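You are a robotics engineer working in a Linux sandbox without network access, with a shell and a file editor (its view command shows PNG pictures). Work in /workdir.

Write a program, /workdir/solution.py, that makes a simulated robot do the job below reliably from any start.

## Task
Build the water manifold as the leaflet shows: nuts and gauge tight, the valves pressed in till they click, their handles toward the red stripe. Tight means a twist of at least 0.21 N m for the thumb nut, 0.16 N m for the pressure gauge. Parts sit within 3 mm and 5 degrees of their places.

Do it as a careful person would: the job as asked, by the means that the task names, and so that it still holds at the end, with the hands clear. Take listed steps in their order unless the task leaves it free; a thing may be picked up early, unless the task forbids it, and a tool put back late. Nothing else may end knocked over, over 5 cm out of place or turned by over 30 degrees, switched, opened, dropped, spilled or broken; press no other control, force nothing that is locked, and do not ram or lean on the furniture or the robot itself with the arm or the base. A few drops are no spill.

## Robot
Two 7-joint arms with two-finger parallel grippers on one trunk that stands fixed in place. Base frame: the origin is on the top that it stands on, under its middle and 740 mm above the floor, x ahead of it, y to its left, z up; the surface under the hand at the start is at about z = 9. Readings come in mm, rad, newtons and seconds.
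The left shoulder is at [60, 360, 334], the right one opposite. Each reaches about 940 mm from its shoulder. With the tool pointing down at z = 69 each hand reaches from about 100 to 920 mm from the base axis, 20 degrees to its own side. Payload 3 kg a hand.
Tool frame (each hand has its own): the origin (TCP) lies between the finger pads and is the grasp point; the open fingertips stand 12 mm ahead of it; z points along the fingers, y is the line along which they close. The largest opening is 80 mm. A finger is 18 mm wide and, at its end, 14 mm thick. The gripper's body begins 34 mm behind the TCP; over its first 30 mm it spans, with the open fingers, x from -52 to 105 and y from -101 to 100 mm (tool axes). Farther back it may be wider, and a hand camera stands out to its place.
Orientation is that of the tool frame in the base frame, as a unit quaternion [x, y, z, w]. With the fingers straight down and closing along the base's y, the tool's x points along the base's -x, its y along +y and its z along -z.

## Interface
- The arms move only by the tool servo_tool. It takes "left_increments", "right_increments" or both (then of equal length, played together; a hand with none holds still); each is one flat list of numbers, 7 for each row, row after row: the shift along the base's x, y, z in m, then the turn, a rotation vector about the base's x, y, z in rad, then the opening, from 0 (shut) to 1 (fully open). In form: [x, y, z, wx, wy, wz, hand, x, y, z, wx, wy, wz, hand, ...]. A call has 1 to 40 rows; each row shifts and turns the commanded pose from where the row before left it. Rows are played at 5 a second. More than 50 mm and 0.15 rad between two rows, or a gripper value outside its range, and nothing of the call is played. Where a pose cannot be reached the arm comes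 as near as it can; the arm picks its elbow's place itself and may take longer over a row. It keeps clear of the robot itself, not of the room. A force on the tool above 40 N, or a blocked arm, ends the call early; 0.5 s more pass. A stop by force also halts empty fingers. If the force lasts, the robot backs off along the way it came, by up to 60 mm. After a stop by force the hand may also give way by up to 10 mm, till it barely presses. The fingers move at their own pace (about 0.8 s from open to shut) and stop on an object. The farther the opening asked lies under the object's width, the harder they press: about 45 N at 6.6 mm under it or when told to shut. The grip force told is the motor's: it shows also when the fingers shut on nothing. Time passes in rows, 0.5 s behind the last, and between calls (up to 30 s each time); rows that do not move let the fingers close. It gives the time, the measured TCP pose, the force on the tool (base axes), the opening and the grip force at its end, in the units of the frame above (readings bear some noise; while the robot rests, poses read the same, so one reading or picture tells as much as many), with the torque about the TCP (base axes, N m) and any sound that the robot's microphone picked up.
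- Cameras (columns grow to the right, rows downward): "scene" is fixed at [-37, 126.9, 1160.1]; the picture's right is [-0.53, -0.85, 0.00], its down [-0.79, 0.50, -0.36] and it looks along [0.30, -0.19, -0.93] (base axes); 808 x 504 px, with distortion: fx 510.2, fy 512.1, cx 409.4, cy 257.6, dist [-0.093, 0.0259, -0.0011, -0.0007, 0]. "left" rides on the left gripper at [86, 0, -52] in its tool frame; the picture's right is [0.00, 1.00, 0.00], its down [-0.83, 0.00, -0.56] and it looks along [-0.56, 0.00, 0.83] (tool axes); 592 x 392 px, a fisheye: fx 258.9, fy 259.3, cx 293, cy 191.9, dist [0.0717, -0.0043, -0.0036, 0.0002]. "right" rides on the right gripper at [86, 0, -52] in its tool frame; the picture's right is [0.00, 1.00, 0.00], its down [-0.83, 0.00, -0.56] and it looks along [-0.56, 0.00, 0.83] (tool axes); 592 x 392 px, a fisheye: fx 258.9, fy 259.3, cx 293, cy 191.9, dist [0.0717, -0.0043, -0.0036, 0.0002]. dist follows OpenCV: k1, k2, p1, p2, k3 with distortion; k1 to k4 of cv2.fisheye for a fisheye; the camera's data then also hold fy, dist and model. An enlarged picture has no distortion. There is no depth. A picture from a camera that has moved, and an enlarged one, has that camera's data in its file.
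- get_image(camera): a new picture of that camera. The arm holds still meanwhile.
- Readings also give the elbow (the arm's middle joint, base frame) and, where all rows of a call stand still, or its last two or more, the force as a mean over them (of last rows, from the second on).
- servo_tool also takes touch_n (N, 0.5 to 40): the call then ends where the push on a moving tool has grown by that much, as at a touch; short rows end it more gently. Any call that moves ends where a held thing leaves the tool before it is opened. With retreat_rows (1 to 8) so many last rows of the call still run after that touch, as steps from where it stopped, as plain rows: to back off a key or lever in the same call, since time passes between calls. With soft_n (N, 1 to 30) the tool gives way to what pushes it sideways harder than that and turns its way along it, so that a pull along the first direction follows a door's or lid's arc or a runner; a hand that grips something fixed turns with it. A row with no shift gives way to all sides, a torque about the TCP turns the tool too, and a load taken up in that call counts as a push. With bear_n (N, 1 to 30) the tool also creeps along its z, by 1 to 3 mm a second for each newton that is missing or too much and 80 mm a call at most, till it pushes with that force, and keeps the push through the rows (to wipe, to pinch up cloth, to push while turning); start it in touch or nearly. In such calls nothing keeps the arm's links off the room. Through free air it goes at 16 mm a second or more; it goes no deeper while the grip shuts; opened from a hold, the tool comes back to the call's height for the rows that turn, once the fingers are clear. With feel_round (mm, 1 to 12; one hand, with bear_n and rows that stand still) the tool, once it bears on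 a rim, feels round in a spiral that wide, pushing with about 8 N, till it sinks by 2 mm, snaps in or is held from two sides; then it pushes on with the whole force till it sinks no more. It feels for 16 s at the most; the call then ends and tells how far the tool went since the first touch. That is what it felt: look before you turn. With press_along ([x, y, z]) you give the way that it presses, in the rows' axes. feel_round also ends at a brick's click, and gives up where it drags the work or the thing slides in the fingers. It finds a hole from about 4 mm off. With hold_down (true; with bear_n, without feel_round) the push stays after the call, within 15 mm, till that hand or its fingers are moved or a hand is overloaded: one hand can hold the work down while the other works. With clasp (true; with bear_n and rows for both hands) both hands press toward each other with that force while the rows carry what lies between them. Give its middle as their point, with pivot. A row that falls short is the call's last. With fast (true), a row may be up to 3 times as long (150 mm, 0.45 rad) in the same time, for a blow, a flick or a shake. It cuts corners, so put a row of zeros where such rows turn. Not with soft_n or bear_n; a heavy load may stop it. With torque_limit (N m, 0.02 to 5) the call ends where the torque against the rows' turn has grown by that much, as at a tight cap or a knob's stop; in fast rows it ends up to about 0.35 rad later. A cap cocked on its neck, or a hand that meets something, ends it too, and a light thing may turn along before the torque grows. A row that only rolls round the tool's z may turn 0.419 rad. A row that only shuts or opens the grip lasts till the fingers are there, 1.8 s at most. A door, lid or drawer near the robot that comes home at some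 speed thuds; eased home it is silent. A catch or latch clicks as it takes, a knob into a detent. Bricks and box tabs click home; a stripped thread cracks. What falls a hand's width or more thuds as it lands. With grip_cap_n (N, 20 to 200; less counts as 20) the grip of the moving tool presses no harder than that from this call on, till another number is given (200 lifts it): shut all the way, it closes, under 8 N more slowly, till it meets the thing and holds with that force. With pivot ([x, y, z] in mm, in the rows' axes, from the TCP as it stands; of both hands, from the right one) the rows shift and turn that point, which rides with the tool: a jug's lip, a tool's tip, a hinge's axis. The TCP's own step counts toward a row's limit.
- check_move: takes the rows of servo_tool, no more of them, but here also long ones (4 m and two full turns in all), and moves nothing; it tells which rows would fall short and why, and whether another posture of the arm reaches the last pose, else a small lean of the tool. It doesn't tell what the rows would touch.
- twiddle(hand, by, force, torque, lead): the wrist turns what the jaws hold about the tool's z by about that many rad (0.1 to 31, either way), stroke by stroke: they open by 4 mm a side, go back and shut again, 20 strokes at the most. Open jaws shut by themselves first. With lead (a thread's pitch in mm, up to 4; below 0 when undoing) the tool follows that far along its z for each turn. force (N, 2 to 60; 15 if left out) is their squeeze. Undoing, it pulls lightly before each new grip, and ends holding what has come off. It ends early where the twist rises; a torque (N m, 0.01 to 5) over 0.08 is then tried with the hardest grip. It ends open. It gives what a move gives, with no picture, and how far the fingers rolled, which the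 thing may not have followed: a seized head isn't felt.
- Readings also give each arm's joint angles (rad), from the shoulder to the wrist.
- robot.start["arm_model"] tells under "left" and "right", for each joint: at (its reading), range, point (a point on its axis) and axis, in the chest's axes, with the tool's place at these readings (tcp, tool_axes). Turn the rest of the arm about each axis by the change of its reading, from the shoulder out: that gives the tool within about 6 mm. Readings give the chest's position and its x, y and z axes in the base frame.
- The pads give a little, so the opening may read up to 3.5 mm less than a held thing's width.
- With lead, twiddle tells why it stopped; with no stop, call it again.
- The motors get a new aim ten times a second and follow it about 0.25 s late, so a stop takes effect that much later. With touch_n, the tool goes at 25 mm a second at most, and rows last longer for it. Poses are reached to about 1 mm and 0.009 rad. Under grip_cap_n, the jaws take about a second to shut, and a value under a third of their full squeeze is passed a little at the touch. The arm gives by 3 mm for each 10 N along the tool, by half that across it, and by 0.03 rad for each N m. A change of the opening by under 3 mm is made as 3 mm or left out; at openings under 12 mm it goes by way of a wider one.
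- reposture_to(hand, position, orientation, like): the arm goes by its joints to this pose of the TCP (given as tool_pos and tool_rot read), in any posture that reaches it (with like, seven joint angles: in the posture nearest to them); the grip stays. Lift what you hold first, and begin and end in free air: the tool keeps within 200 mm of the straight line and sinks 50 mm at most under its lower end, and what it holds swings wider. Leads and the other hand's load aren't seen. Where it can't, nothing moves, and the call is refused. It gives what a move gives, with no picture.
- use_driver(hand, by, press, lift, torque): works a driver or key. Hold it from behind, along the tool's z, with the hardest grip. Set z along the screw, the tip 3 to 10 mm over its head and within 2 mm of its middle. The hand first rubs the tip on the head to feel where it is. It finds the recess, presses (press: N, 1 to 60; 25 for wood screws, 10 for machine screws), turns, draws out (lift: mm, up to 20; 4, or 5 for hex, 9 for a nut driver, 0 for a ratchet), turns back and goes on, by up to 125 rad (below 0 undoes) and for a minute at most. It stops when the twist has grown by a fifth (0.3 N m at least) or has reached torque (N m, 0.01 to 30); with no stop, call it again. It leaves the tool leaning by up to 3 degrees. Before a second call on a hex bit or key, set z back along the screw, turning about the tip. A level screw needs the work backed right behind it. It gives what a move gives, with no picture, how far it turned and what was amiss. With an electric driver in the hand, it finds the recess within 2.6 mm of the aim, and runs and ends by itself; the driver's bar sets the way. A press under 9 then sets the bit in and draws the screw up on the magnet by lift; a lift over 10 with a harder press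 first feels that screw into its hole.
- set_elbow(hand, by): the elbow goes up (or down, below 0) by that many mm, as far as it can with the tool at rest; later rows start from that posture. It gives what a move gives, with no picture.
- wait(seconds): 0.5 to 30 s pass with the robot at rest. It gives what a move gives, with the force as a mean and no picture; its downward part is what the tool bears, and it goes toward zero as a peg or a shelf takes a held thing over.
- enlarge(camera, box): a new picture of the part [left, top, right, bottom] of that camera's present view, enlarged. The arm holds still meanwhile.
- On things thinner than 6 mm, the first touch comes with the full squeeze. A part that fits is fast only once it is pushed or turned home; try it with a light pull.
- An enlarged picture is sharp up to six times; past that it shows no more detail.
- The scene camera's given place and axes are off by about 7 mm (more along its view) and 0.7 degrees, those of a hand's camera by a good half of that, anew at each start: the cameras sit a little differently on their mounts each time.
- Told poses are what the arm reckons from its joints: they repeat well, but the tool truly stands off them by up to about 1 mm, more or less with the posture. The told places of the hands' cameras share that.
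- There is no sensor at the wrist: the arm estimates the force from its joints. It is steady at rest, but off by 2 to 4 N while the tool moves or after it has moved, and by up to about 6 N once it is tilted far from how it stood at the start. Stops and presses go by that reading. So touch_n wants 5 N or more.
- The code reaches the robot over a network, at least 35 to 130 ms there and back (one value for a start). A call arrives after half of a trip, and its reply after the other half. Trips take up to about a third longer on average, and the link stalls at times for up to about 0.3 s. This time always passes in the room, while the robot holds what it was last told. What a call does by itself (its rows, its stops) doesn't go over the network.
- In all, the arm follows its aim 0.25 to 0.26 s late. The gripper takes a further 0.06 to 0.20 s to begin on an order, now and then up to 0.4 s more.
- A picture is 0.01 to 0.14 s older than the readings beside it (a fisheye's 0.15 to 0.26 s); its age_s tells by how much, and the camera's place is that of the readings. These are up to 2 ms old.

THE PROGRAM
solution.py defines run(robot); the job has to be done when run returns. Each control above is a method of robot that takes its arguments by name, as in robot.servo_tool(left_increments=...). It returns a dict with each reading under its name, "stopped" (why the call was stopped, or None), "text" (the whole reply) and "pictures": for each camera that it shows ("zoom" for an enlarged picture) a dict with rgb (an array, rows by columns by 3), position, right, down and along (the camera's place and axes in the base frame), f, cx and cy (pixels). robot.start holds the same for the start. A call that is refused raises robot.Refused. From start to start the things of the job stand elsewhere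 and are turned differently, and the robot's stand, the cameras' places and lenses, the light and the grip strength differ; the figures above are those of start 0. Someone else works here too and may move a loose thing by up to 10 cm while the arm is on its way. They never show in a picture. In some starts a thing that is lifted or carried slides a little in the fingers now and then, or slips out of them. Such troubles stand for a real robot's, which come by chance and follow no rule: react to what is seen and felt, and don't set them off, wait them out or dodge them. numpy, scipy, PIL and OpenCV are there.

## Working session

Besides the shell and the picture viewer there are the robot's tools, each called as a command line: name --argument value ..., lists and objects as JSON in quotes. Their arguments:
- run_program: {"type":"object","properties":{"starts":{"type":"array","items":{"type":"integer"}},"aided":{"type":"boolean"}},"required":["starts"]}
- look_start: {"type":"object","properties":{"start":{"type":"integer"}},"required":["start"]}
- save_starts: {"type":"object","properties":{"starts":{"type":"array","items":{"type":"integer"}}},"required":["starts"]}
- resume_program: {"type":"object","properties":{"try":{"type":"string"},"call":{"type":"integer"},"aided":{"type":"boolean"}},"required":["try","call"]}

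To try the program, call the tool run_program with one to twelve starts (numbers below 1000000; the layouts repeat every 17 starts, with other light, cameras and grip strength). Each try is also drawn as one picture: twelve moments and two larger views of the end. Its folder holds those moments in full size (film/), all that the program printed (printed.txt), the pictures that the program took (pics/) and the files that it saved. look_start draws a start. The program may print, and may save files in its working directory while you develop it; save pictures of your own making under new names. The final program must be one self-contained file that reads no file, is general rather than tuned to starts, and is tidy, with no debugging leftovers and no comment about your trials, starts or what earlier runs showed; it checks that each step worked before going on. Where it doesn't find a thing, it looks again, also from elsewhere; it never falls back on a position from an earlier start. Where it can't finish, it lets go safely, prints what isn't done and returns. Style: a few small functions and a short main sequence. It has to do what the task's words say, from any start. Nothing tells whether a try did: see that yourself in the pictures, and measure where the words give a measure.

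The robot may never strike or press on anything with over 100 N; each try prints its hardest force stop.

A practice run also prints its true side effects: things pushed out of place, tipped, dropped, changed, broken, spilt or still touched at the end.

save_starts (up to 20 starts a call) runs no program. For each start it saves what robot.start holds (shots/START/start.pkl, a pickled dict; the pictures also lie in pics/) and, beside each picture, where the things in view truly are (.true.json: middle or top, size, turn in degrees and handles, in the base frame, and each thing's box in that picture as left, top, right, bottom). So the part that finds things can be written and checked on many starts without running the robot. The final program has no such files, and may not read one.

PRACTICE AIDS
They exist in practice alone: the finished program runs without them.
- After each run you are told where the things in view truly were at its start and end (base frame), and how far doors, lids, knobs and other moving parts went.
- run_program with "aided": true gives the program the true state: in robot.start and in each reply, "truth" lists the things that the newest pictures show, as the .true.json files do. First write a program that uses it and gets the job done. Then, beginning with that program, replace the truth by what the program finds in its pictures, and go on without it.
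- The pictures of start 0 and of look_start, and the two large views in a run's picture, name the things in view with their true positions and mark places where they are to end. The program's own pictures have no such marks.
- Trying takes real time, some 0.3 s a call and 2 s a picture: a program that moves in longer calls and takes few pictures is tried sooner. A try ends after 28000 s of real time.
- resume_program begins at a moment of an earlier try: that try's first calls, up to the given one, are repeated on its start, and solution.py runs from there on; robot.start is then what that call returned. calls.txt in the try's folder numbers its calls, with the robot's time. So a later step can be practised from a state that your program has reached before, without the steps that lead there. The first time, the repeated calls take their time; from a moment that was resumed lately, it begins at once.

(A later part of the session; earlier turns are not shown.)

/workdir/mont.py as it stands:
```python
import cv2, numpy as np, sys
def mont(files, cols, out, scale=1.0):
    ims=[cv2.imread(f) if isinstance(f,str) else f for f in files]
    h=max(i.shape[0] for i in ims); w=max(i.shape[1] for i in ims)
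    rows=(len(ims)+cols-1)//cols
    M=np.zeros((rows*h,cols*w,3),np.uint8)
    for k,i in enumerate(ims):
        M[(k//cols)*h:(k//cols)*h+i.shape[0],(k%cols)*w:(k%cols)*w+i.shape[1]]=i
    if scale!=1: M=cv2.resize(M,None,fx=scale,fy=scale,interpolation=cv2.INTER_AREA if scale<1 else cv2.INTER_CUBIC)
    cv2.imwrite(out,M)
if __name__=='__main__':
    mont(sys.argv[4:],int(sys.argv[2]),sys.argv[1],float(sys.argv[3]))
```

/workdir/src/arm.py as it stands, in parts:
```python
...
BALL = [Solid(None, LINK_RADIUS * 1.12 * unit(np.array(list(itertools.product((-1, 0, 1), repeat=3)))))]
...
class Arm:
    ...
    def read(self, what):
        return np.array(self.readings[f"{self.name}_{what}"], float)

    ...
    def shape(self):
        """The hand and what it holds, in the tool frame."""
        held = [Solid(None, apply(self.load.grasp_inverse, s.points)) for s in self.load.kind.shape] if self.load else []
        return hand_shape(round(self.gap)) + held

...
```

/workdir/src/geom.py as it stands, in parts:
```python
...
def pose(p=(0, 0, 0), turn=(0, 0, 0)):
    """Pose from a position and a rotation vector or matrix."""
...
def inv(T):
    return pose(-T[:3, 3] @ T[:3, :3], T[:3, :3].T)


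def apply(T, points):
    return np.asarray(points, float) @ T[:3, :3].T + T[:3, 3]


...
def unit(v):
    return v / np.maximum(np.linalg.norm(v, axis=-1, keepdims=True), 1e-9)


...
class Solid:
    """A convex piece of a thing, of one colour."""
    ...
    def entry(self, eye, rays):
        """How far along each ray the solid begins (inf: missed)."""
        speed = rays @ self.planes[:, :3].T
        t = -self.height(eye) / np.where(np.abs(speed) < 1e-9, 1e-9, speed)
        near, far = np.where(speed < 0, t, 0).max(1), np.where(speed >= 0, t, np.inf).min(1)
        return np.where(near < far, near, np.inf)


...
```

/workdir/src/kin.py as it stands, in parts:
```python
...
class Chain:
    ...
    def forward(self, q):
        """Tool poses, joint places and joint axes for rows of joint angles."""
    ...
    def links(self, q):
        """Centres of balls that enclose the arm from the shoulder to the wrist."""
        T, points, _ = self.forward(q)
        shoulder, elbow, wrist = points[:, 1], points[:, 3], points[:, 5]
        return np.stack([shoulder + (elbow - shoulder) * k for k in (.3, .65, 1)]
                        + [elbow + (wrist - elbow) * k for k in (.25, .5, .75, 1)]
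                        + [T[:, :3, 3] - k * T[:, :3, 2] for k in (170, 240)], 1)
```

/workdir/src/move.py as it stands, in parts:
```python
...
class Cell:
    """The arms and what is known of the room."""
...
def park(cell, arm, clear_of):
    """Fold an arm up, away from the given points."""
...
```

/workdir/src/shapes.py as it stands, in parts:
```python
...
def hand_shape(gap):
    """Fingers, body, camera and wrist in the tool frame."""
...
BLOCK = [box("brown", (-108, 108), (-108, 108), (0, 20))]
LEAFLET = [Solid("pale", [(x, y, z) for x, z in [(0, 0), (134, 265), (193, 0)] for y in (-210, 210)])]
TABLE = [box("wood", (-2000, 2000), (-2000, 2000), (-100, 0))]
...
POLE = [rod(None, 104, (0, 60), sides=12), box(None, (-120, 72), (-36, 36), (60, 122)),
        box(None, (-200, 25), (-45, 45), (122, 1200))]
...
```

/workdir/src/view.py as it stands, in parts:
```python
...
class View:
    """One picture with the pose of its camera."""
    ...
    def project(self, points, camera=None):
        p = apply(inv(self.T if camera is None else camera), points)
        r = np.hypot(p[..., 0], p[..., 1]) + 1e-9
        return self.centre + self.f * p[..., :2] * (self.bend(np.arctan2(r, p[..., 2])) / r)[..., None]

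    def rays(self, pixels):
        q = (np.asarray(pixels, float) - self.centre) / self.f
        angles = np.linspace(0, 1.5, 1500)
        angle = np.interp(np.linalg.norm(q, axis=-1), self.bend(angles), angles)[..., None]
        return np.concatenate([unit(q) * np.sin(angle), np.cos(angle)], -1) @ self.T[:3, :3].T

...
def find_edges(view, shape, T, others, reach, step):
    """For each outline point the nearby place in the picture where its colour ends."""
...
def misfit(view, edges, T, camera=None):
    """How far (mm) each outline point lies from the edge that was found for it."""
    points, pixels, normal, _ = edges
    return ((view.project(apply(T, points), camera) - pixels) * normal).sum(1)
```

```bash
cd /workdir && for s in 18 28; do cat runs/011_start$s/printed.txt; cat runs/011_start$s/calls.txt | tr '\n' ';'; echo; done; cat > /tmp/a.py <<'E'
exec(open('/workdir/dev.py').read())
for s in (18,28):
    LOG,truth=pickle.load(open(f'runs/011_start{s}/log.pkl','rb'))
    for l in LOG: print(l['tag'],l['h'],l['tool'][:3,3],l['q'][0],l['q'][1])
mont([cv2.imread(f'runs/011_start{s}/film.png')[:600] for s in (18,28)],1,'/tmp/m.png')
E
python3 /tmp/a.py
```

```text
1 2.3 s reposture_to;2 5.1 s reposture_to;3 6.2 s wait;4 6.2 s get_image;5 7.3 s reposture_to;6 9.7 s reposture_to;7 12.0 s reposture_to;8 15.0 s reposture_to;9 17.8 s reposture_to;10 18.9 s wait;11 18.9 s get_image;12 20.7 s reposture_to;13 21.6 s reposture_to;14 22.6 s wait;15 22.7 s get_image;16 25.8 s reposture_to;17 28.4 s reposture_to;18 29.4 s wait;19 29.5 s get_image;20 31.4 s reposture_to;21 33.1 s reposture_to;22 34.2 s wait;23 34.3 s get_image;24 37.0 s reposture_to;25 38.0 s wait;26 38.1 s get_image;27 39.9 s reposture_to;28 41.0 s wait;29 41.0 s get_image;30 43.3 s reposture_to;31 44.2 s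 reposture_to;32 45.3 s wait;33 45.3 s get_image;34 47.5 s reposture_to;35 48.7 s reposture_to;36 49.8 s wait;37 49.9 s get_image;
1 2.5 s reposture_to;2 5.3 s reposture_to;3 6.4 s wait;4 6.4 s get_image;5 7.5 s reposture_to;6 9.2 s reposture_to;7 10.8 s reposture_to;8 12.6 s reposture_to;9 13.7 s wait;10 13.7 s get_image;11 16.6 s reposture_to;12 19.4 s reposture_to;13 20.4 s wait;14 20.6 s get_image;15 22.6 s reposture_to;16 25.2 s reposture_to;17 26.3 s wait;18 26.4 s get_image;19 28.4 s reposture_to;20 29.4 s wait;21 29.5 s get_image;22 31.9 s reposture_to;23 33.0 s wait;24 33.1 s get_image;25 35.1 s reposture_to;26 36.2 s wait;27 36.3 s get_image;28 38.0 s reposture_to;29 38.9 s reposture_to;30 40.0 s wait;31 40.1 s get_image;32 41.6 s reposture_to;33 42.7 s reposture_to;34 43.8 s wait;35 43.9 s get_image;
first left [348.66  23.41 350.25] [ 0.71 -0.09  0.17  2.09 -0.05  1.52 -0.15] [-0.23 -0.42  0.    2.33  0.    1.23  0.71]
survey right [246.4   -5.48 296.75] [-0.68 -0.9  -0.01  2.4  -0.01  1.65 -0.14] [ 0.94 -0.1   0.14  2.24  0.02  1.49  0.02]
survey right [500.18   2.03 296.74] [-0.68 -0.9  -0.01  2.4  -0.01  1.65 -0.14] [ 0.76  0.3   0.04  1.74 -0.34  1.47 -0.67]
survey left [498.77 195.71 296.35] [ 0.4  -0.06  0.11  2.23 -0.43  1.25 -0.87] [ 0.64 -0.59  0.07  2.24 -0.06  1.59 -0.7 ]
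survey left [245.84 202.54 296.35] [ 0.63 -0.63  0.16  2.72 -0.05  1.51 -0.3 ] [ 0.01 -0.5  -0.01  2.4  -0.01  1.25 -0.69]
survey left [273.11 547.99 296.52] [-0.51 -0.53 -0.04  2.66 -0.27  1.44 -0.45] [ 0.01 -0.5  -0.01  2.4  -0.01  1.25 -0.69]
survey left [525.97 502.18 296.45] [-0.15 -0.04  0.01  2.21 -0.48  1.2  -0.96] [ 0.01 -0.5  -0.01  2.4  -0.01  1.25 -0.69]
survey left [526.16 801.36 296.47] [-0.52  0.29 -0.14  1.82 -0.52  1.02 -1.43] [ 0.01 -0.5  -0.01  2.4  -0.01  1.25 -0.69]
survey left [266.12 822.45 296.67] [-0.88 -0.07 -0.13  2.27 -0.57  1.03 -1.22] [ 0.01 -0.5  -0.01  2.4  -0.01  1.25 -0.69]
first left [348.67  24.   350.55] [ 0.7  -0.1   0.18  2.09 -0.05  1.52 -0.16] [-0.35 -0.47  0.06  2.38 -0.    1.24  0.99]
survey left [ 265.72 -153.27  296.4 ] [0.97 0.29 0.14 1.74 0.22 1.51 0.54] [-0.64 -0.8   0.21  2.41  0.12  1.34  1.  ]
survey right [ 553.18 -127.47  297.01] [ 1.   -0.9   0.02  2.4   0.02  1.65  0.51] [0.35 0.3  0.03 1.72 0.16 1.57 0.35]
survey left [546.41 198.94 296.77] [ 0.29  0.14 -0.09  1.96  0.33  1.43  0.61] [-0.19 -0.33  0.    2.25  0.05  1.32  0.34]
survey left [265.74 146.11 296.7 ] [ 0.61 -0.44  0.12  2.57  0.14  1.49  0.14] [-0.19 -0.33  0.    2.25  0.05  1.32  0.34]
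survey left [273.01 472.32 296.46] [-0.33 -0.65 -0.02  2.73 -0.17  1.51 -0.3 ] [-0.19 -0.33  0.    2.25  0.05  1.32  0.34]
survey left [526.54 426.92 296.58] [-0.02 -0.05  0.03  2.21 -0.43  1.26 -0.85] [-0.19 -0.33  0.    2.25  0.05  1.32  0.34]
survey left [526.21 726.66 296.13] [-0.45  0.18 -0.1   1.97 -0.54  1.05 -1.31] [-0.19 -0.33  0.    2.25  0.05  1.32  0.34]
survey left [273.17 772.62 296.96] [-0.62 -0.05 -0.32  2.21 -0.41  1.3  -0.77] [-0.19 -0.33  0.    2.25  0.05  1.32  0.34]
```

View /tmp/m.png

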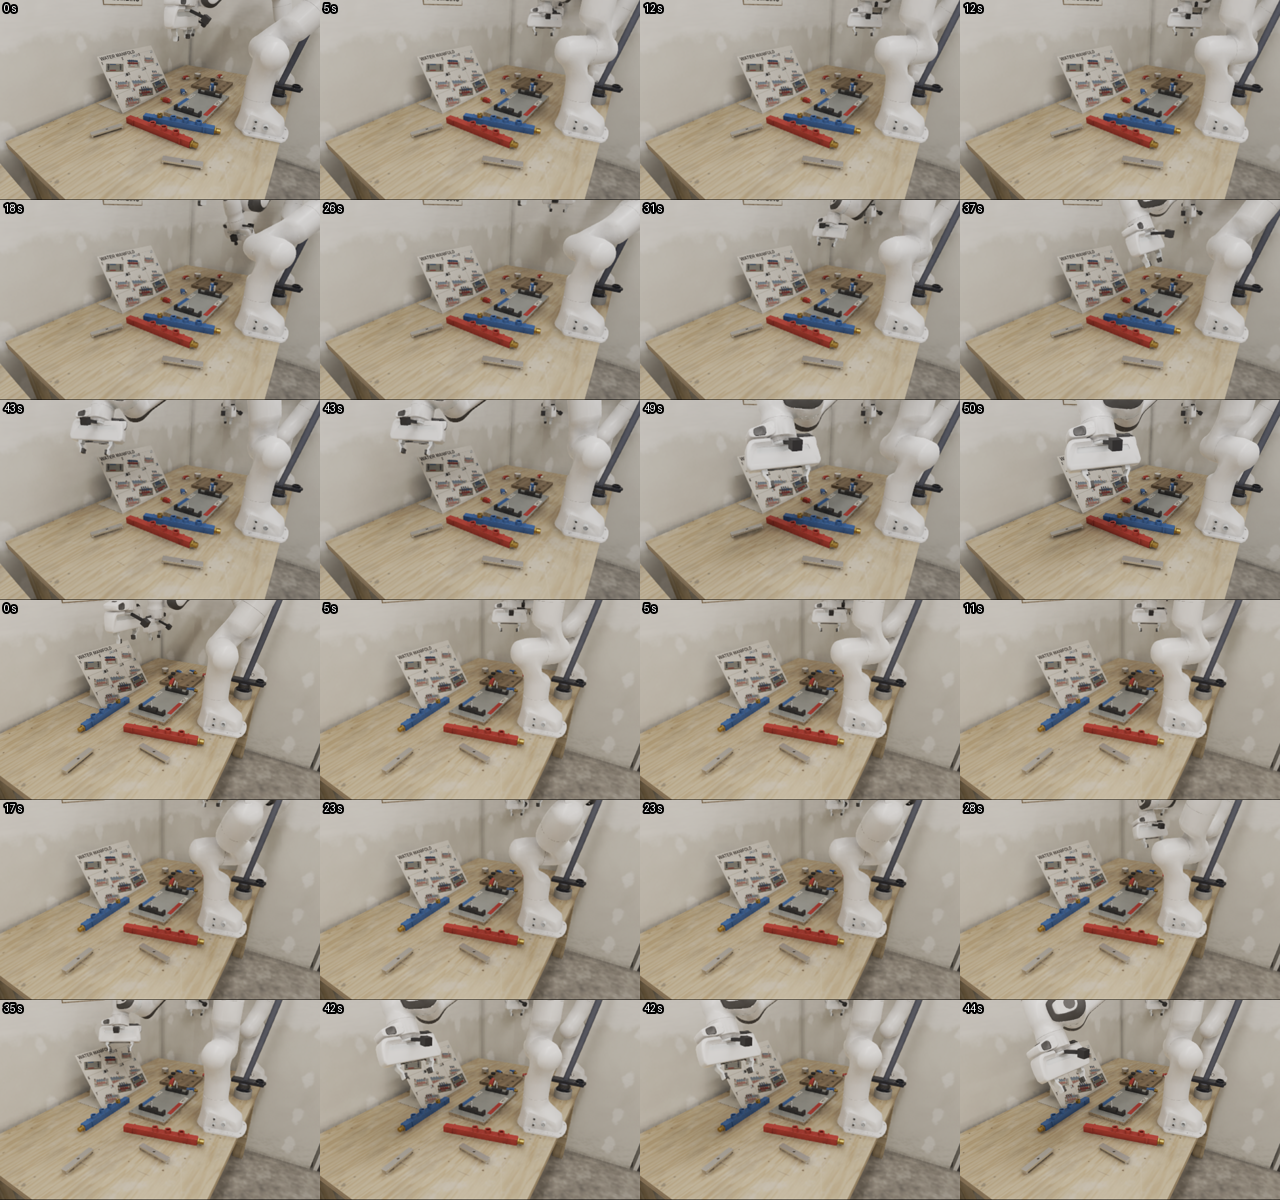

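```bash
cd /workdir
cat > /tmp/a.py <<'E'
exec(open('/workdir/dev.py').read())
out=[]
for s,k in ((18,2),(18,8),(22,3),(25,1),(28,3),(32,7)):
    LOG,truth=pickle.load(open(f'runs/011_start{s}/log.pkl','rb'))
    v=View(LOG[k]['pic']); R,G,B=np.moveaxis(v.logs,2,0)
    t=np.dstack([v.logs.mean(2),R-G,G-B])
    wood=(t[...,2]>0.15)&(t[...,2]<0.6)&(t[...,1]<0.4)&(t[...,1]>-0.05)
    w=np.median(t[wood],0); print(s,k,w)
    t=t-w
    row=[v.rgb[...,::-1]]+[cv2.applyColorMap(np.clip(128+t[...,i]*g,0,255).astype(np.uint8),cv2.COLORMAP_TURBO) for i,g in ((0,128),(1,256),(2,256))]
    out+=row
mont(out,4,'/tmp/m.png',0.75)
E
python3 /tmp/a.py
```

```text
18 2 [5.01 0.12 0.21]
18 8 [5.21 0.09 0.18]
22 3 [5.01 0.18 0.25]
25 1 [4.84 0.14 0.26]
28 3 [4.84 0.11 0.2 ]
32 7 [5.13 0.12 0.18]
```

View /tmp/m.png

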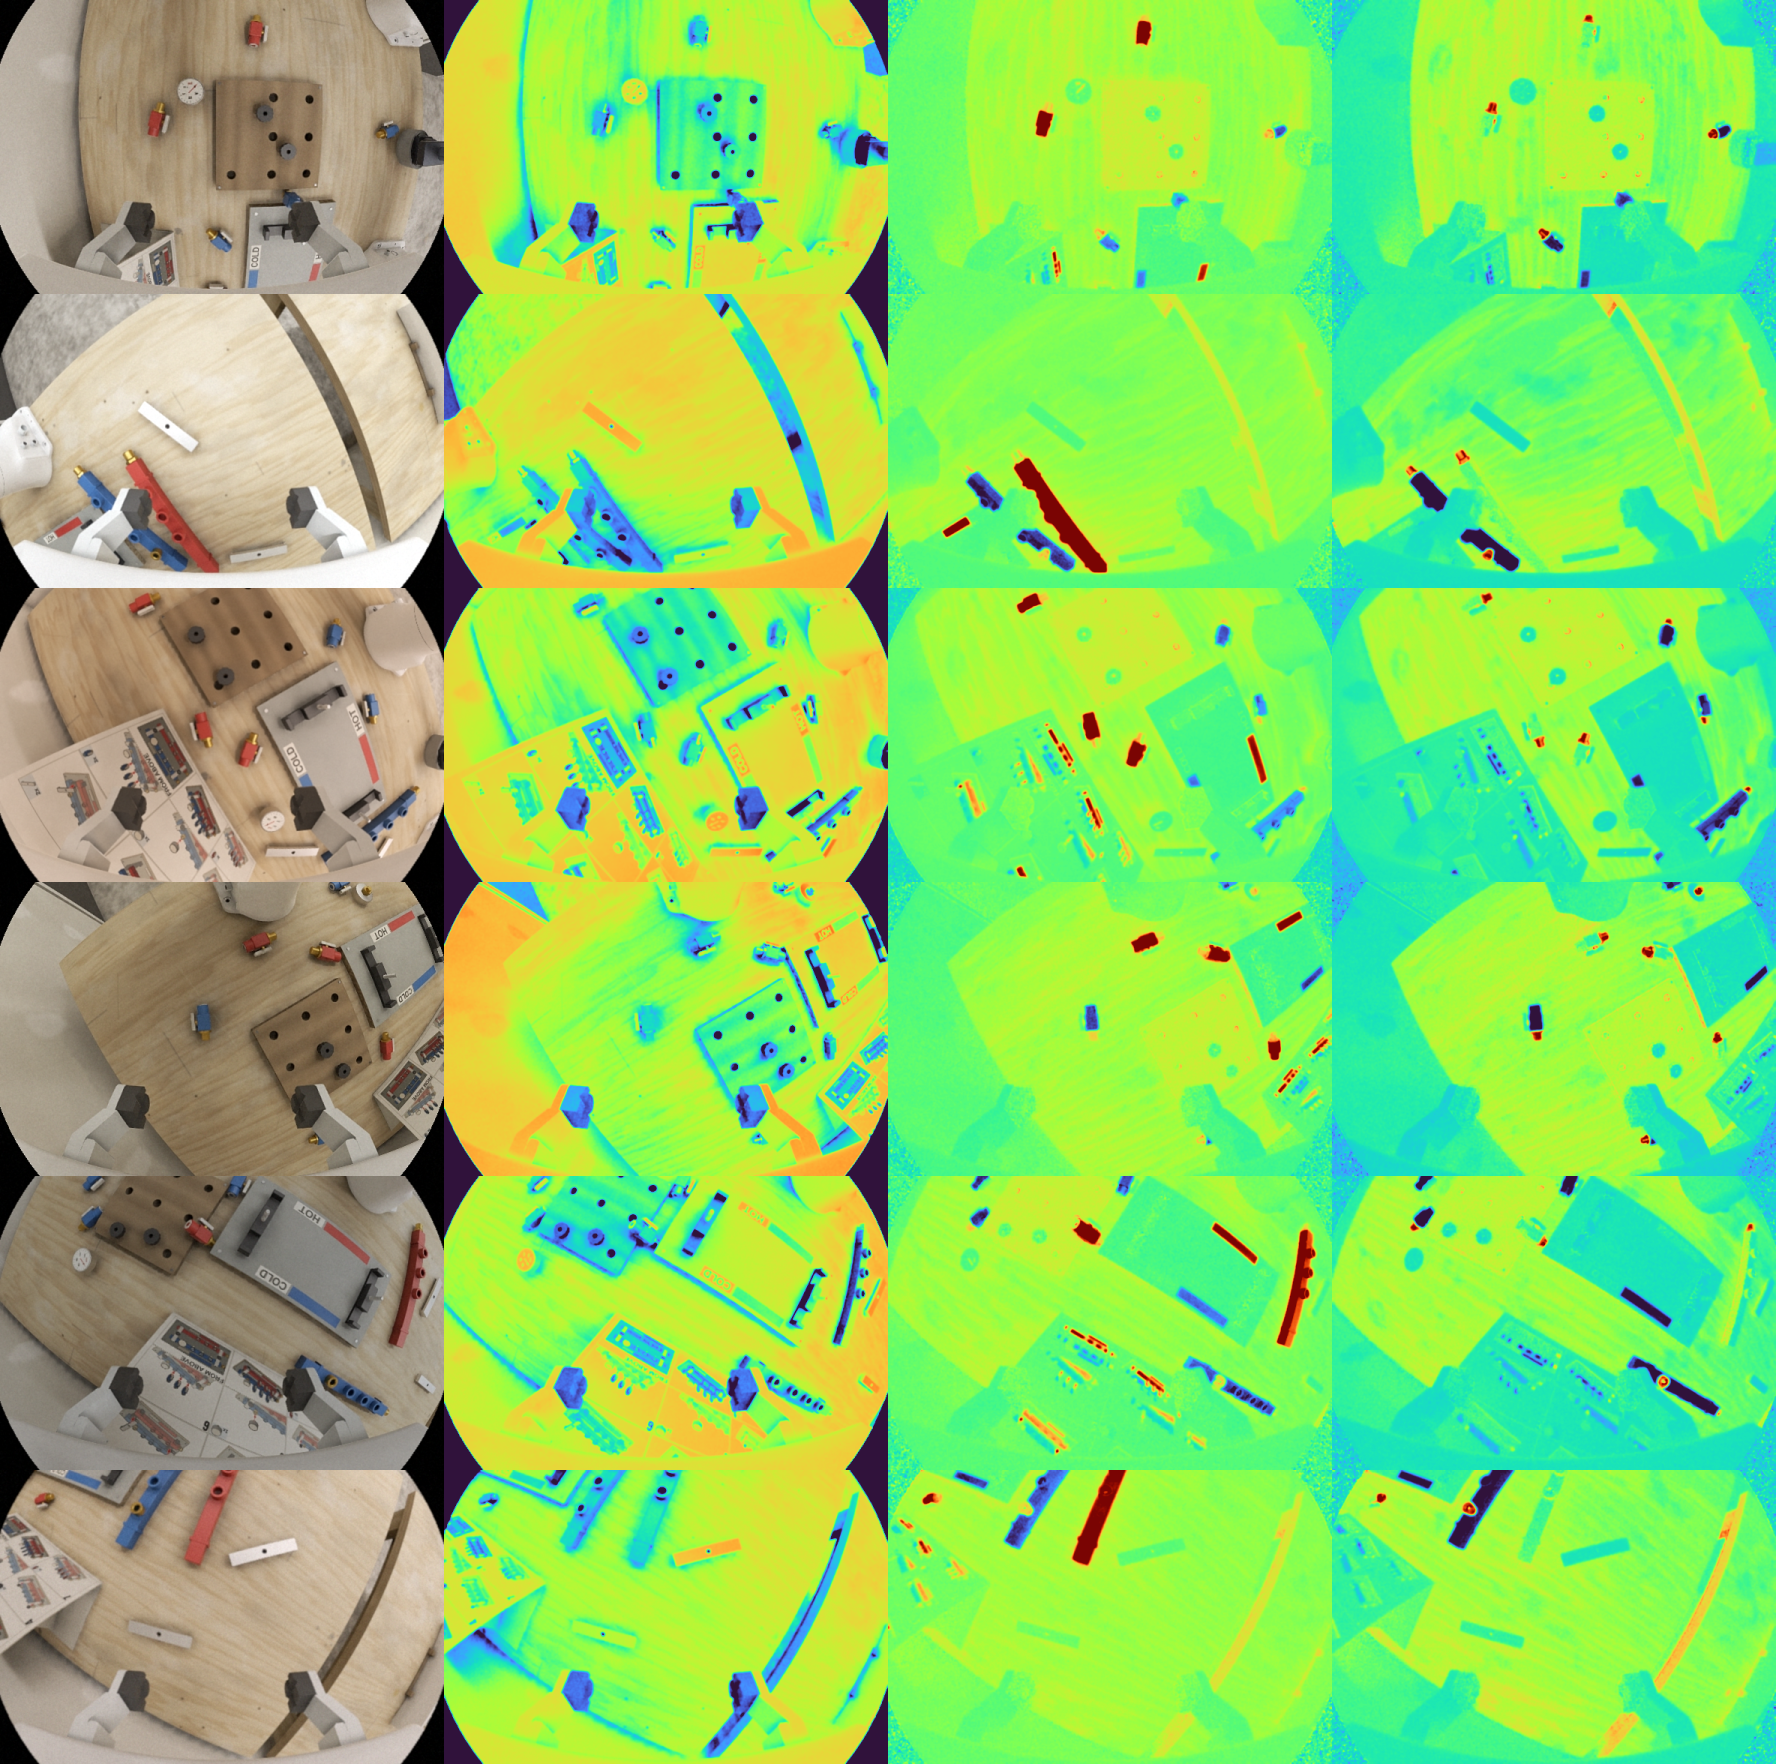

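```bash
cd /workdir && cat > src/see.py <<'E'


# ---------------------------------------------------------------- recognising things

COLOURS = ["red", "blue", "brass", "pale", "grey", "dark", "brown", "bore"]
ALIKE = {"pale": ["pale", "grey"], "grey": ["pale", "grey"], "dark": ["dark", "bore"], "bore": ["dark", "bore"]}
SIGHTS = unit(Rotation.random(400, random_state=1).apply(Z))


def first_hit(things, eye, rays):
    """The depth and the solid that each ray meets first; eye is one point, or one for each ray."""
    depth, met = np.full(len(rays), np.inf), np.full(len(rays), None)
    for solids, T in things:
        origins, ways = np.broadcast_arrays(apply(inv(T), eye), rays @ T[:3, :3])
        for solid in solids:
            towards = solid.centre - origins
            i = np.flatnonzero((towards ** 2).sum(1) - (towards * ways).sum(1) ** 2 < solid.radius ** 2)
            entry = solid.entry(origins[i], ways[i])
            nearer = entry < depth[i]
            depth[i[nearer]], met[i[nearer]] = entry[nearer], solid
    return depth, met


def covered(view, things):
    """For each colour the pixels where the things show it, or show something that is no part of the job."""
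    height, width = view.rgb.shape[:2]
    pixels = np.stack(np.meshgrid(np.arange(1, width, 3), np.arange(1, height, 3)), -1)
    met = first_hit(things, view.T[:3, 3], view.rays(pixels).reshape(-1, 3))[1]
    masks = np.zeros((len(met), len(COLOURS)), np.uint8)
    for solid in set(met) - {None}:
        masks[met == solid] = [solid.colour in (None, "print", *ALIKE.get(c, [c])) for c in COLOURS]
    masks = ndimage.maximum_filter(masks.reshape(*pixels.shape[:2], -1), (3, 3, 1))
    return masks.repeat(3, 0).repeat(3, 1)[:height, :width] > 0


def colour_maps(view):
    """For each colour how much each pixel speaks for it (1) or against it (-1)."""
    red, green, blue = np.moveaxis(view.logs, 2, 0)
    tones = np.dstack([view.logs.mean(2), red - green, green - blue])
    tones[..., 1:] -= np.median(tones[-8:, 200:400, 1:], (0, 1))
    wood = np.median(tones[(tones[..., 2] > 0.08) & (np.abs(tones[..., 1]) < 0.25) & (tones[..., 0] > 4)], 0)
    light, redness, yellowness = tones[..., 0] - wood[0], tones[..., 1], tones[..., 2]
    is_red, is_blue = (redness - 0.4) / 0.15, (-redness - yellowness - 0.3) / 0.15
    plain = np.minimum((0.45 * wood[2] - yellowness) / 0.04, np.minimum(-is_red, -is_blue))
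    maps = dict(red=is_red, blue=is_blue, brass=(yellowness - wood[2] - 0.2) / 0.1,
                pale=np.minimum(plain, (light + 0.5) / 0.1), dark=np.minimum(plain + 0.5, (-light - 0.25) / 0.1),
                brown=np.minimum((-light - 0.12) / 0.08, -plain), bore=(-light - 0.6) / 0.2)
    maps["grey"] = maps["pale"]
    in_circle = view.rays(np.stack(np.meshgrid(*map(np.arange, light.shape[::-1])), -1)) @ view.T[:3, 2] > 0.45
    return np.dstack([maps[c] for c in COLOURS]).clip(-1, 1) * in_circle[..., None]


class Looks:
    """How a shape looks from all sides: points on it with their colours, and a rim of points beside it."""

    def __init__(self, shape, step):
        corners = np.vstack([solid.points for solid in shape])
        self.shape, self.centre = shape, (corners.min(0) + corners.max(0)) / 2
        self.radius = np.linalg.norm(corners - self.centre, axis=1).max()
        self.colour = max(shape, key=lambda solid: np.prod(np.ptp(solid.points, axis=0))).colour
        self.corners, self.step = corners[ConvexHull(corners).vertices], step

    @functools.cache
    def seen_from(self, k):
        across = unit(np.cross(SIGHTS[k], (0.31, 0.73, 0.61)))
        steps = np.arange(-self.radius - self.step, self.radius + 2 * self.step, self.step)
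        grid = self.centre + steps[:, None, None] * across + steps[:, None] * np.cross(SIGHTS[k], across)
        start = grid.reshape(-1, 3) + 2 * self.radius * SIGHTS[k]
        depth, met = first_hit([(self.shape, np.eye(4))], start, np.tile(-SIGHTS[k], (len(start), 1)))
        on = np.isfinite(depth)
        rim = ndimage.binary_dilation(on.reshape(grid.shape[:2]), np.ones((3, 3))).ravel() & ~on
        points = np.vstack([start[on] - depth[on, None] * SIGHTS[k], grid.reshape(-1, 3)[rim]])
        colours = [{"print": "pale"}.get(c, c) for c in [solid.colour for solid in met[on]] + [self.colour] * rim.sum()]
        return points, np.array([COLOURS.index(c) for c in colours]), np.repeat([1, -0.7], [on.sum(), rim.sum()])

    def match(self, views, poses):
        """For each pose the evidence for it and how much could have been seen, both in whole sights."""
        evidence, seen = np.zeros((2, len(poses)))
        usual = np.abs(self.seen_from(int(SIGHTS[:, 2].argmax()))[2]).sum()
        for view in views:
            eyes = np.einsum("ni,nij->nj", view.T[:3, 3] - poses[:, :3, 3], poses[:, :3, :3]) - self.centre
            sights = (eyes @ SIGHTS.T).argmax(1)
            for k in np.unique(sights):
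                (points, colours, weights), i = self.seen_from(int(k)), sights == k
                pixels = view.project(points @ poses[i, :3, :3].swapaxes(1, 2) + poses[i, None, :3, 3])
                column, row = np.moveaxis(np.rint(pixels).astype(int), 2, 0)
                inside = view.inside(pixels, 0)
                values = view.maps[row * inside, column * inside, colours] * inside
                evidence[i] += values @ weights / usual
                seen[i] += (values != 0) @ np.abs(weights) / usual
        return evidence, seen

    def climb(self, views, poses, free):
        """Improve each pose by small random steps; those that are not free keep their level and tilt."""
        rng, count = np.random.default_rng(0), len(poses)
        spread = np.array([6 + self.radius / 12] * 3 + [min(0.3, 16 / self.radius)] * 3)
        for reach in np.geomspace(1, 0.1, 9):
            steps = rng.normal(size=(count, 24, 6)) * spread * reach * np.where(free[:, None, None], 1, [1, 1, 0, 0, 0, 1])
            steps[:, 0] = 0
            trials = np.repeat(poses, 24, 0)
            centres = trials[:, :3, :3] @ self.centre + trials[:, :3, 3] + steps.reshape(-1, 6)[:, :3]
            trials[:, :3, :3] = Rotation.from_rotvec(steps.reshape(-1, 6)[:, 3:]).as_matrix() @ trials[:, :3, :3]
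            trials[:, :3, 3] = centres - trials[:, :3, :3] @ self.centre
            best = self.match(views, trials)[0].reshape(count, 24).argmax(1)
            poses = trials.reshape(count, 24, 4, 4)[np.arange(count), best]
        return poses

    def fit(self, views, T, others, firm, reaches=(4, 2, 1.2)):
        """Fit a pose to the edges in the pictures; firm tells how it resists (base axes). Also the share that fits."""
        about = pose(apply(T, self.centre))
        x, step = np.zeros(6), min(self.step / 2, 4)

        def moved(x):
            return about @ pose(x[:3], x[3:] / 50) @ inv(about) @ T

        def misfits(x):
            return np.concatenate([misfit(view, found, moved(x)) for view, found in zip(views, edges)])

        for reach in reaches:
            edges = [find_edges(view, self.shape, moved(x), others + view.robot, reach, step) for view in views]
            weights = np.concatenate([found[3] for found in edges])
            if len(weights) < 12:
                return T, 0.0
            for _ in range(3):
                robust = np.sqrt(weights / (1 + (misfits(x) * 3 / reach) ** 2))
                x = least_squares(lambda x: np.concatenate([misfits(x) * robust, firm @ x]), x, method="lm", max_nfev=30).x
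        return moved(x), float(np.mean(weights * (np.abs(misfits(x)) < reaches[-1] / 2)))
E
python3 - <<'E'
import re
s=open('/workdir/src/geom.py').read()
s=s.replace("""        \"\"\"How far along each ray the solid begins (inf: missed).\"\"\"""","""        \"\"\"How far along each ray the solid begins (inf: missed).\"\"\"""")
open('/workdir/src/geom.py','w').write(s)
s=open('/workdir/src/shapes.py').read()
s=s.replace('LEAFLET = [Solid("pale"','LEAFLET = [Solid("print"')
open('/workdir/src/shapes.py','w').write(s)
E
cat > data.py <<'E'
exec(open('/workdir/dev.py').read())
class FakeRobot:
    class Refused(Exception):pass
    def __init__(s,st): s.start=st
def load(path,layout):
    LOG,truth=pickle.load(open(path+'/log.pkl','rb'))
    cell=Cell(FakeRobot(pickle.load(open(f'shots/{layout}/start.pkl','rb'))))
    views=[]
    for l in LOG:
        v=View(l['pic']); v.tool=l['tool']; v.tag=l['tag']
        v.robot=[(hand_shape(round(l['gap']))[:3],l['tool'])]+[a.foot for a in cell.arms]
        if 'q' in l:
            for a,q in zip(cell.arms,l['q']):
                v.robot+=[(BALL,pose(p)) for p in a.chain.links(q[None])[0][:(7 if a.name==l['h'] else 9)]]
                if a.name!=l['h']: v.robot.append((hand_shape(80),a.chain.forward(q[None])[0][0]))
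        views.append(v)
    return cell,views,truth
SETS=[(f'runs/011_start{s}',s%17) for s in (18,19,20,22,25,28,30,32)]+[('runs/008_start7',7),('runs/008_start12',12)]
E
cat > /tmp/a.py <<'E'
exec(open('/workdir/data.py').read())
import time
out=[]
for si,k in ((0,2),(0,8),(3,3),(4,1),(5,3),(7,7)):
    cell,views,truth=load(*SETS[si]); v=views[k]
    t=time.time(); m=colour_maps(v); t1=time.time(); c=covered(v,v.robot+[(POLE,np.eye(4))]); print(t1-t,time.time()-t1)
    m=m*~c
    u=lambda x:np.uint8(127+127*x)
    out+=[np.uint8(v.rgb[...,::-1]*(1-.4*c[...,:1])),np.dstack([u(m[...,1]),u(m[...,2]),u(m[...,0])]),np.dstack([u(m[...,3]),u(m[...,5]),u(m[...,6])])]
mont(out,3,'/tmp/m.png',0.75)
E
python3 /tmp/a.py
```

```text
0.07387089729309082 0.06781649589538574Traceback (most recent call last):
  File "/tmp/a.py", line 7, in <module>
    m=m*~c
      ~^~~
ValueError: operands could not be broadcast together with shapes (392,592,8) (392,591,8) 
```

View /tmp/m.png

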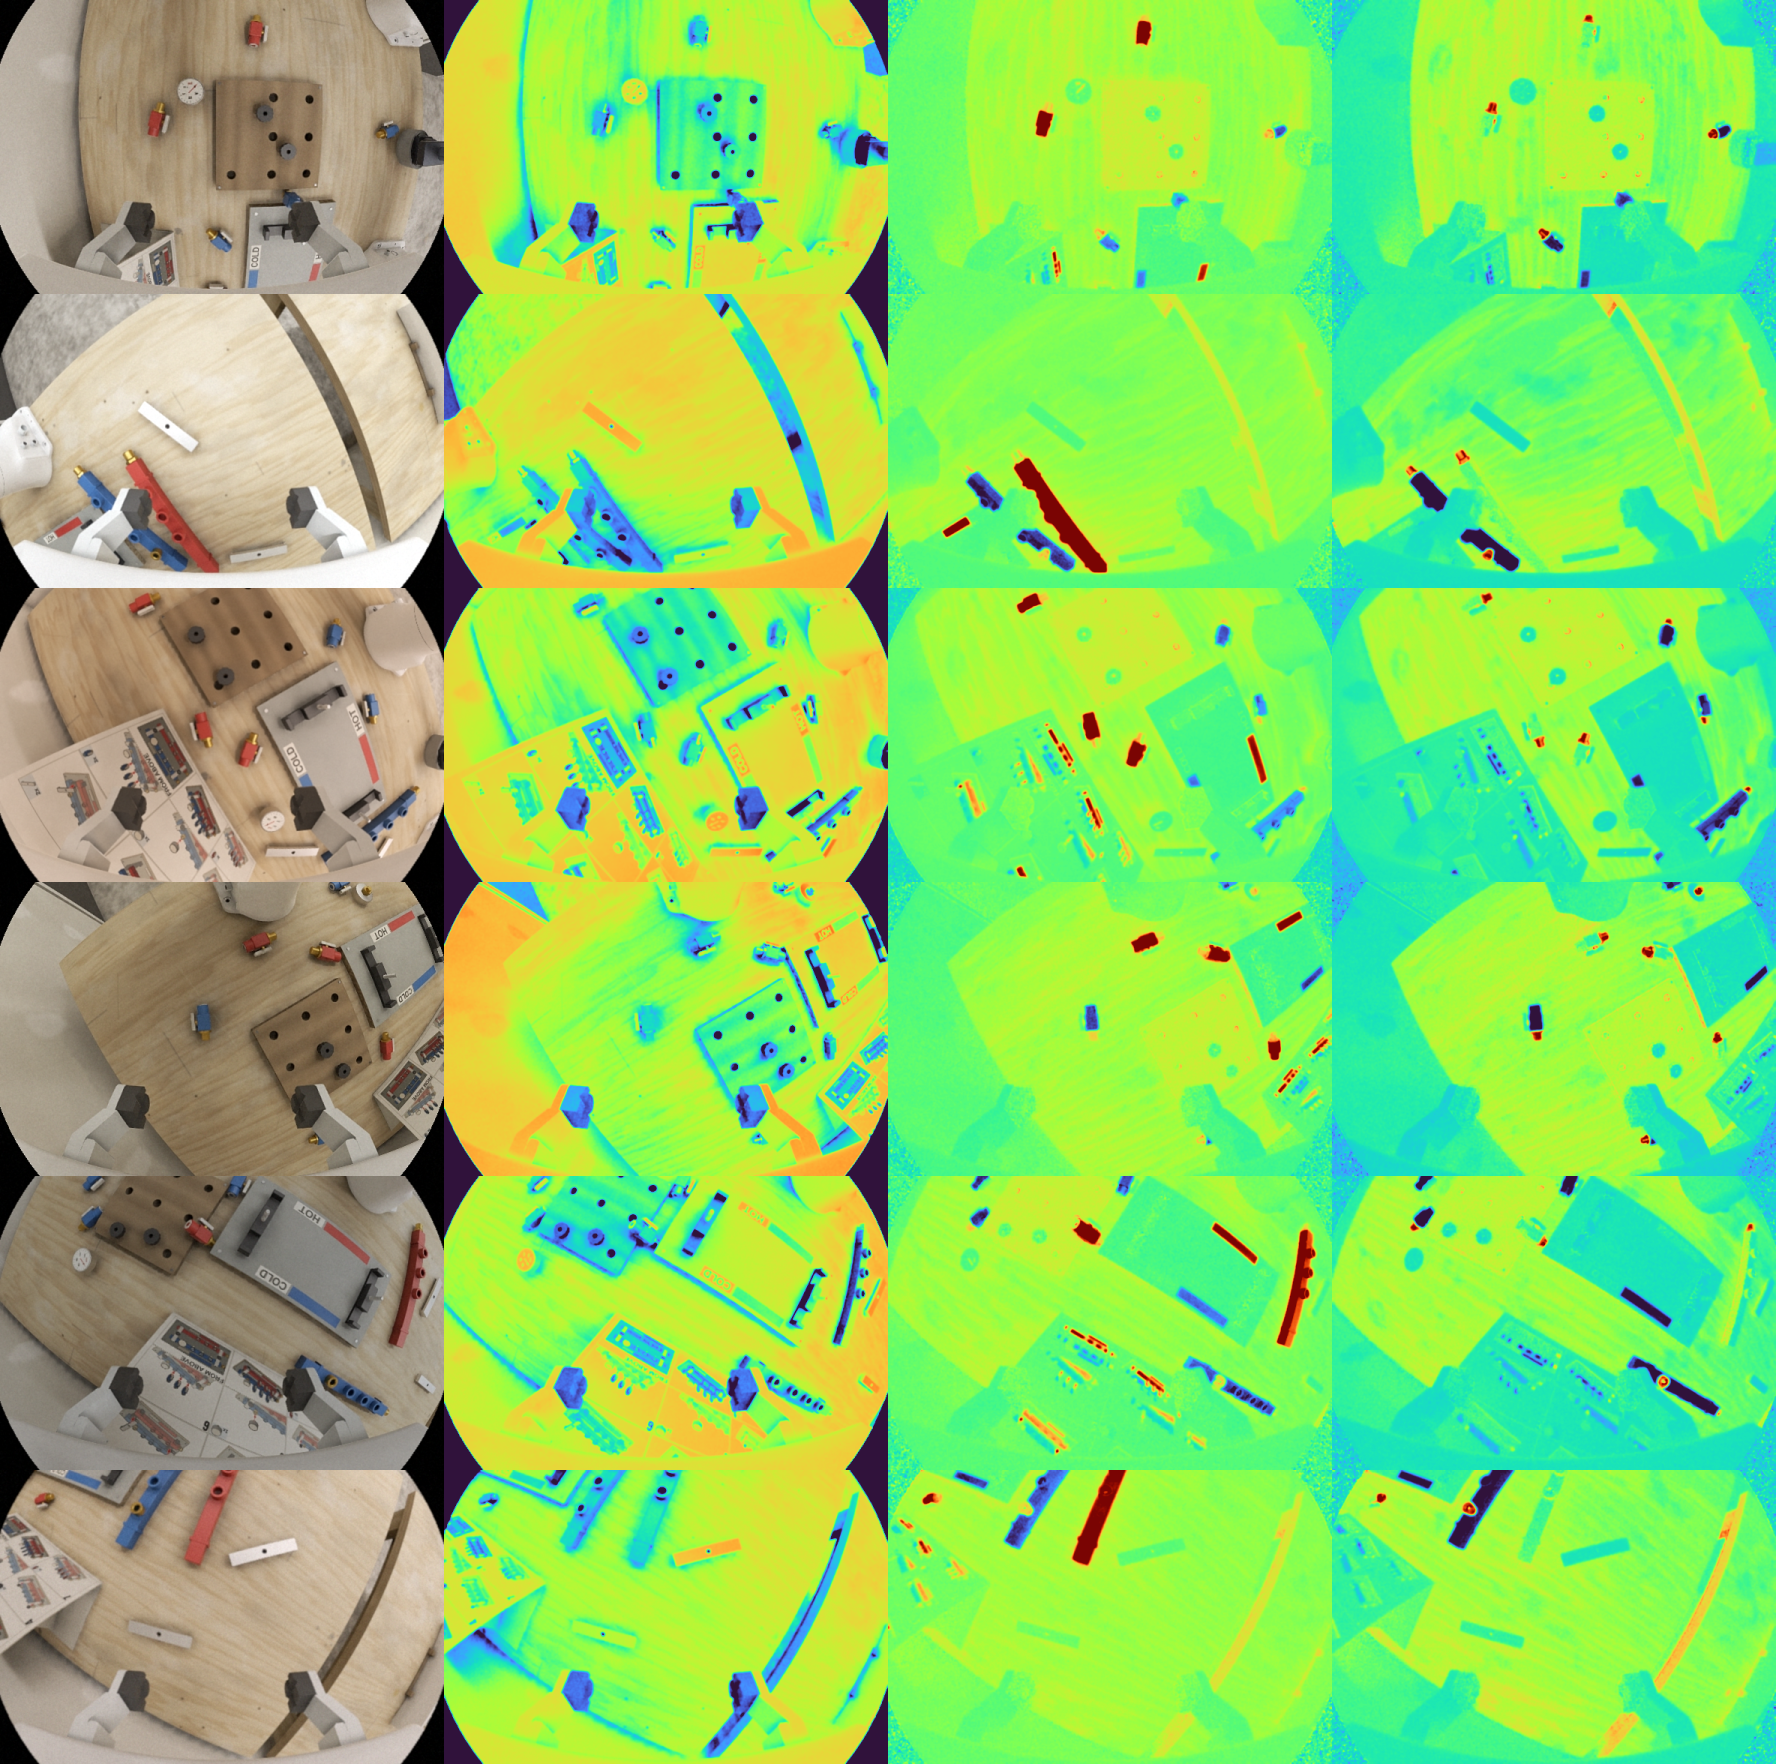

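```bash
cd /workdir && sed -i 's/np.arange(1, width, 3), np.arange(1, height, 3)/np.arange(1, width + 2, 3), np.arange(1, height + 2, 3)/' src/see.py && sed -i "s#mont(out,3,'/tmp/m.png',0.75)#mont(out,3,'/tmp/m.png',0.6)#" /tmp/a.py && python3 /tmp/a.py
```

```text
0.06279230117797852 0.06828665733337402
0.03914761543273926 0.07648205757141113
0.03891777992248535 0.06422662734985352
0.034932851791381836 0.07027506828308105
0.03570985794067383 0.05771470069885254
0.037580013275146484 0.08887219429016113
```

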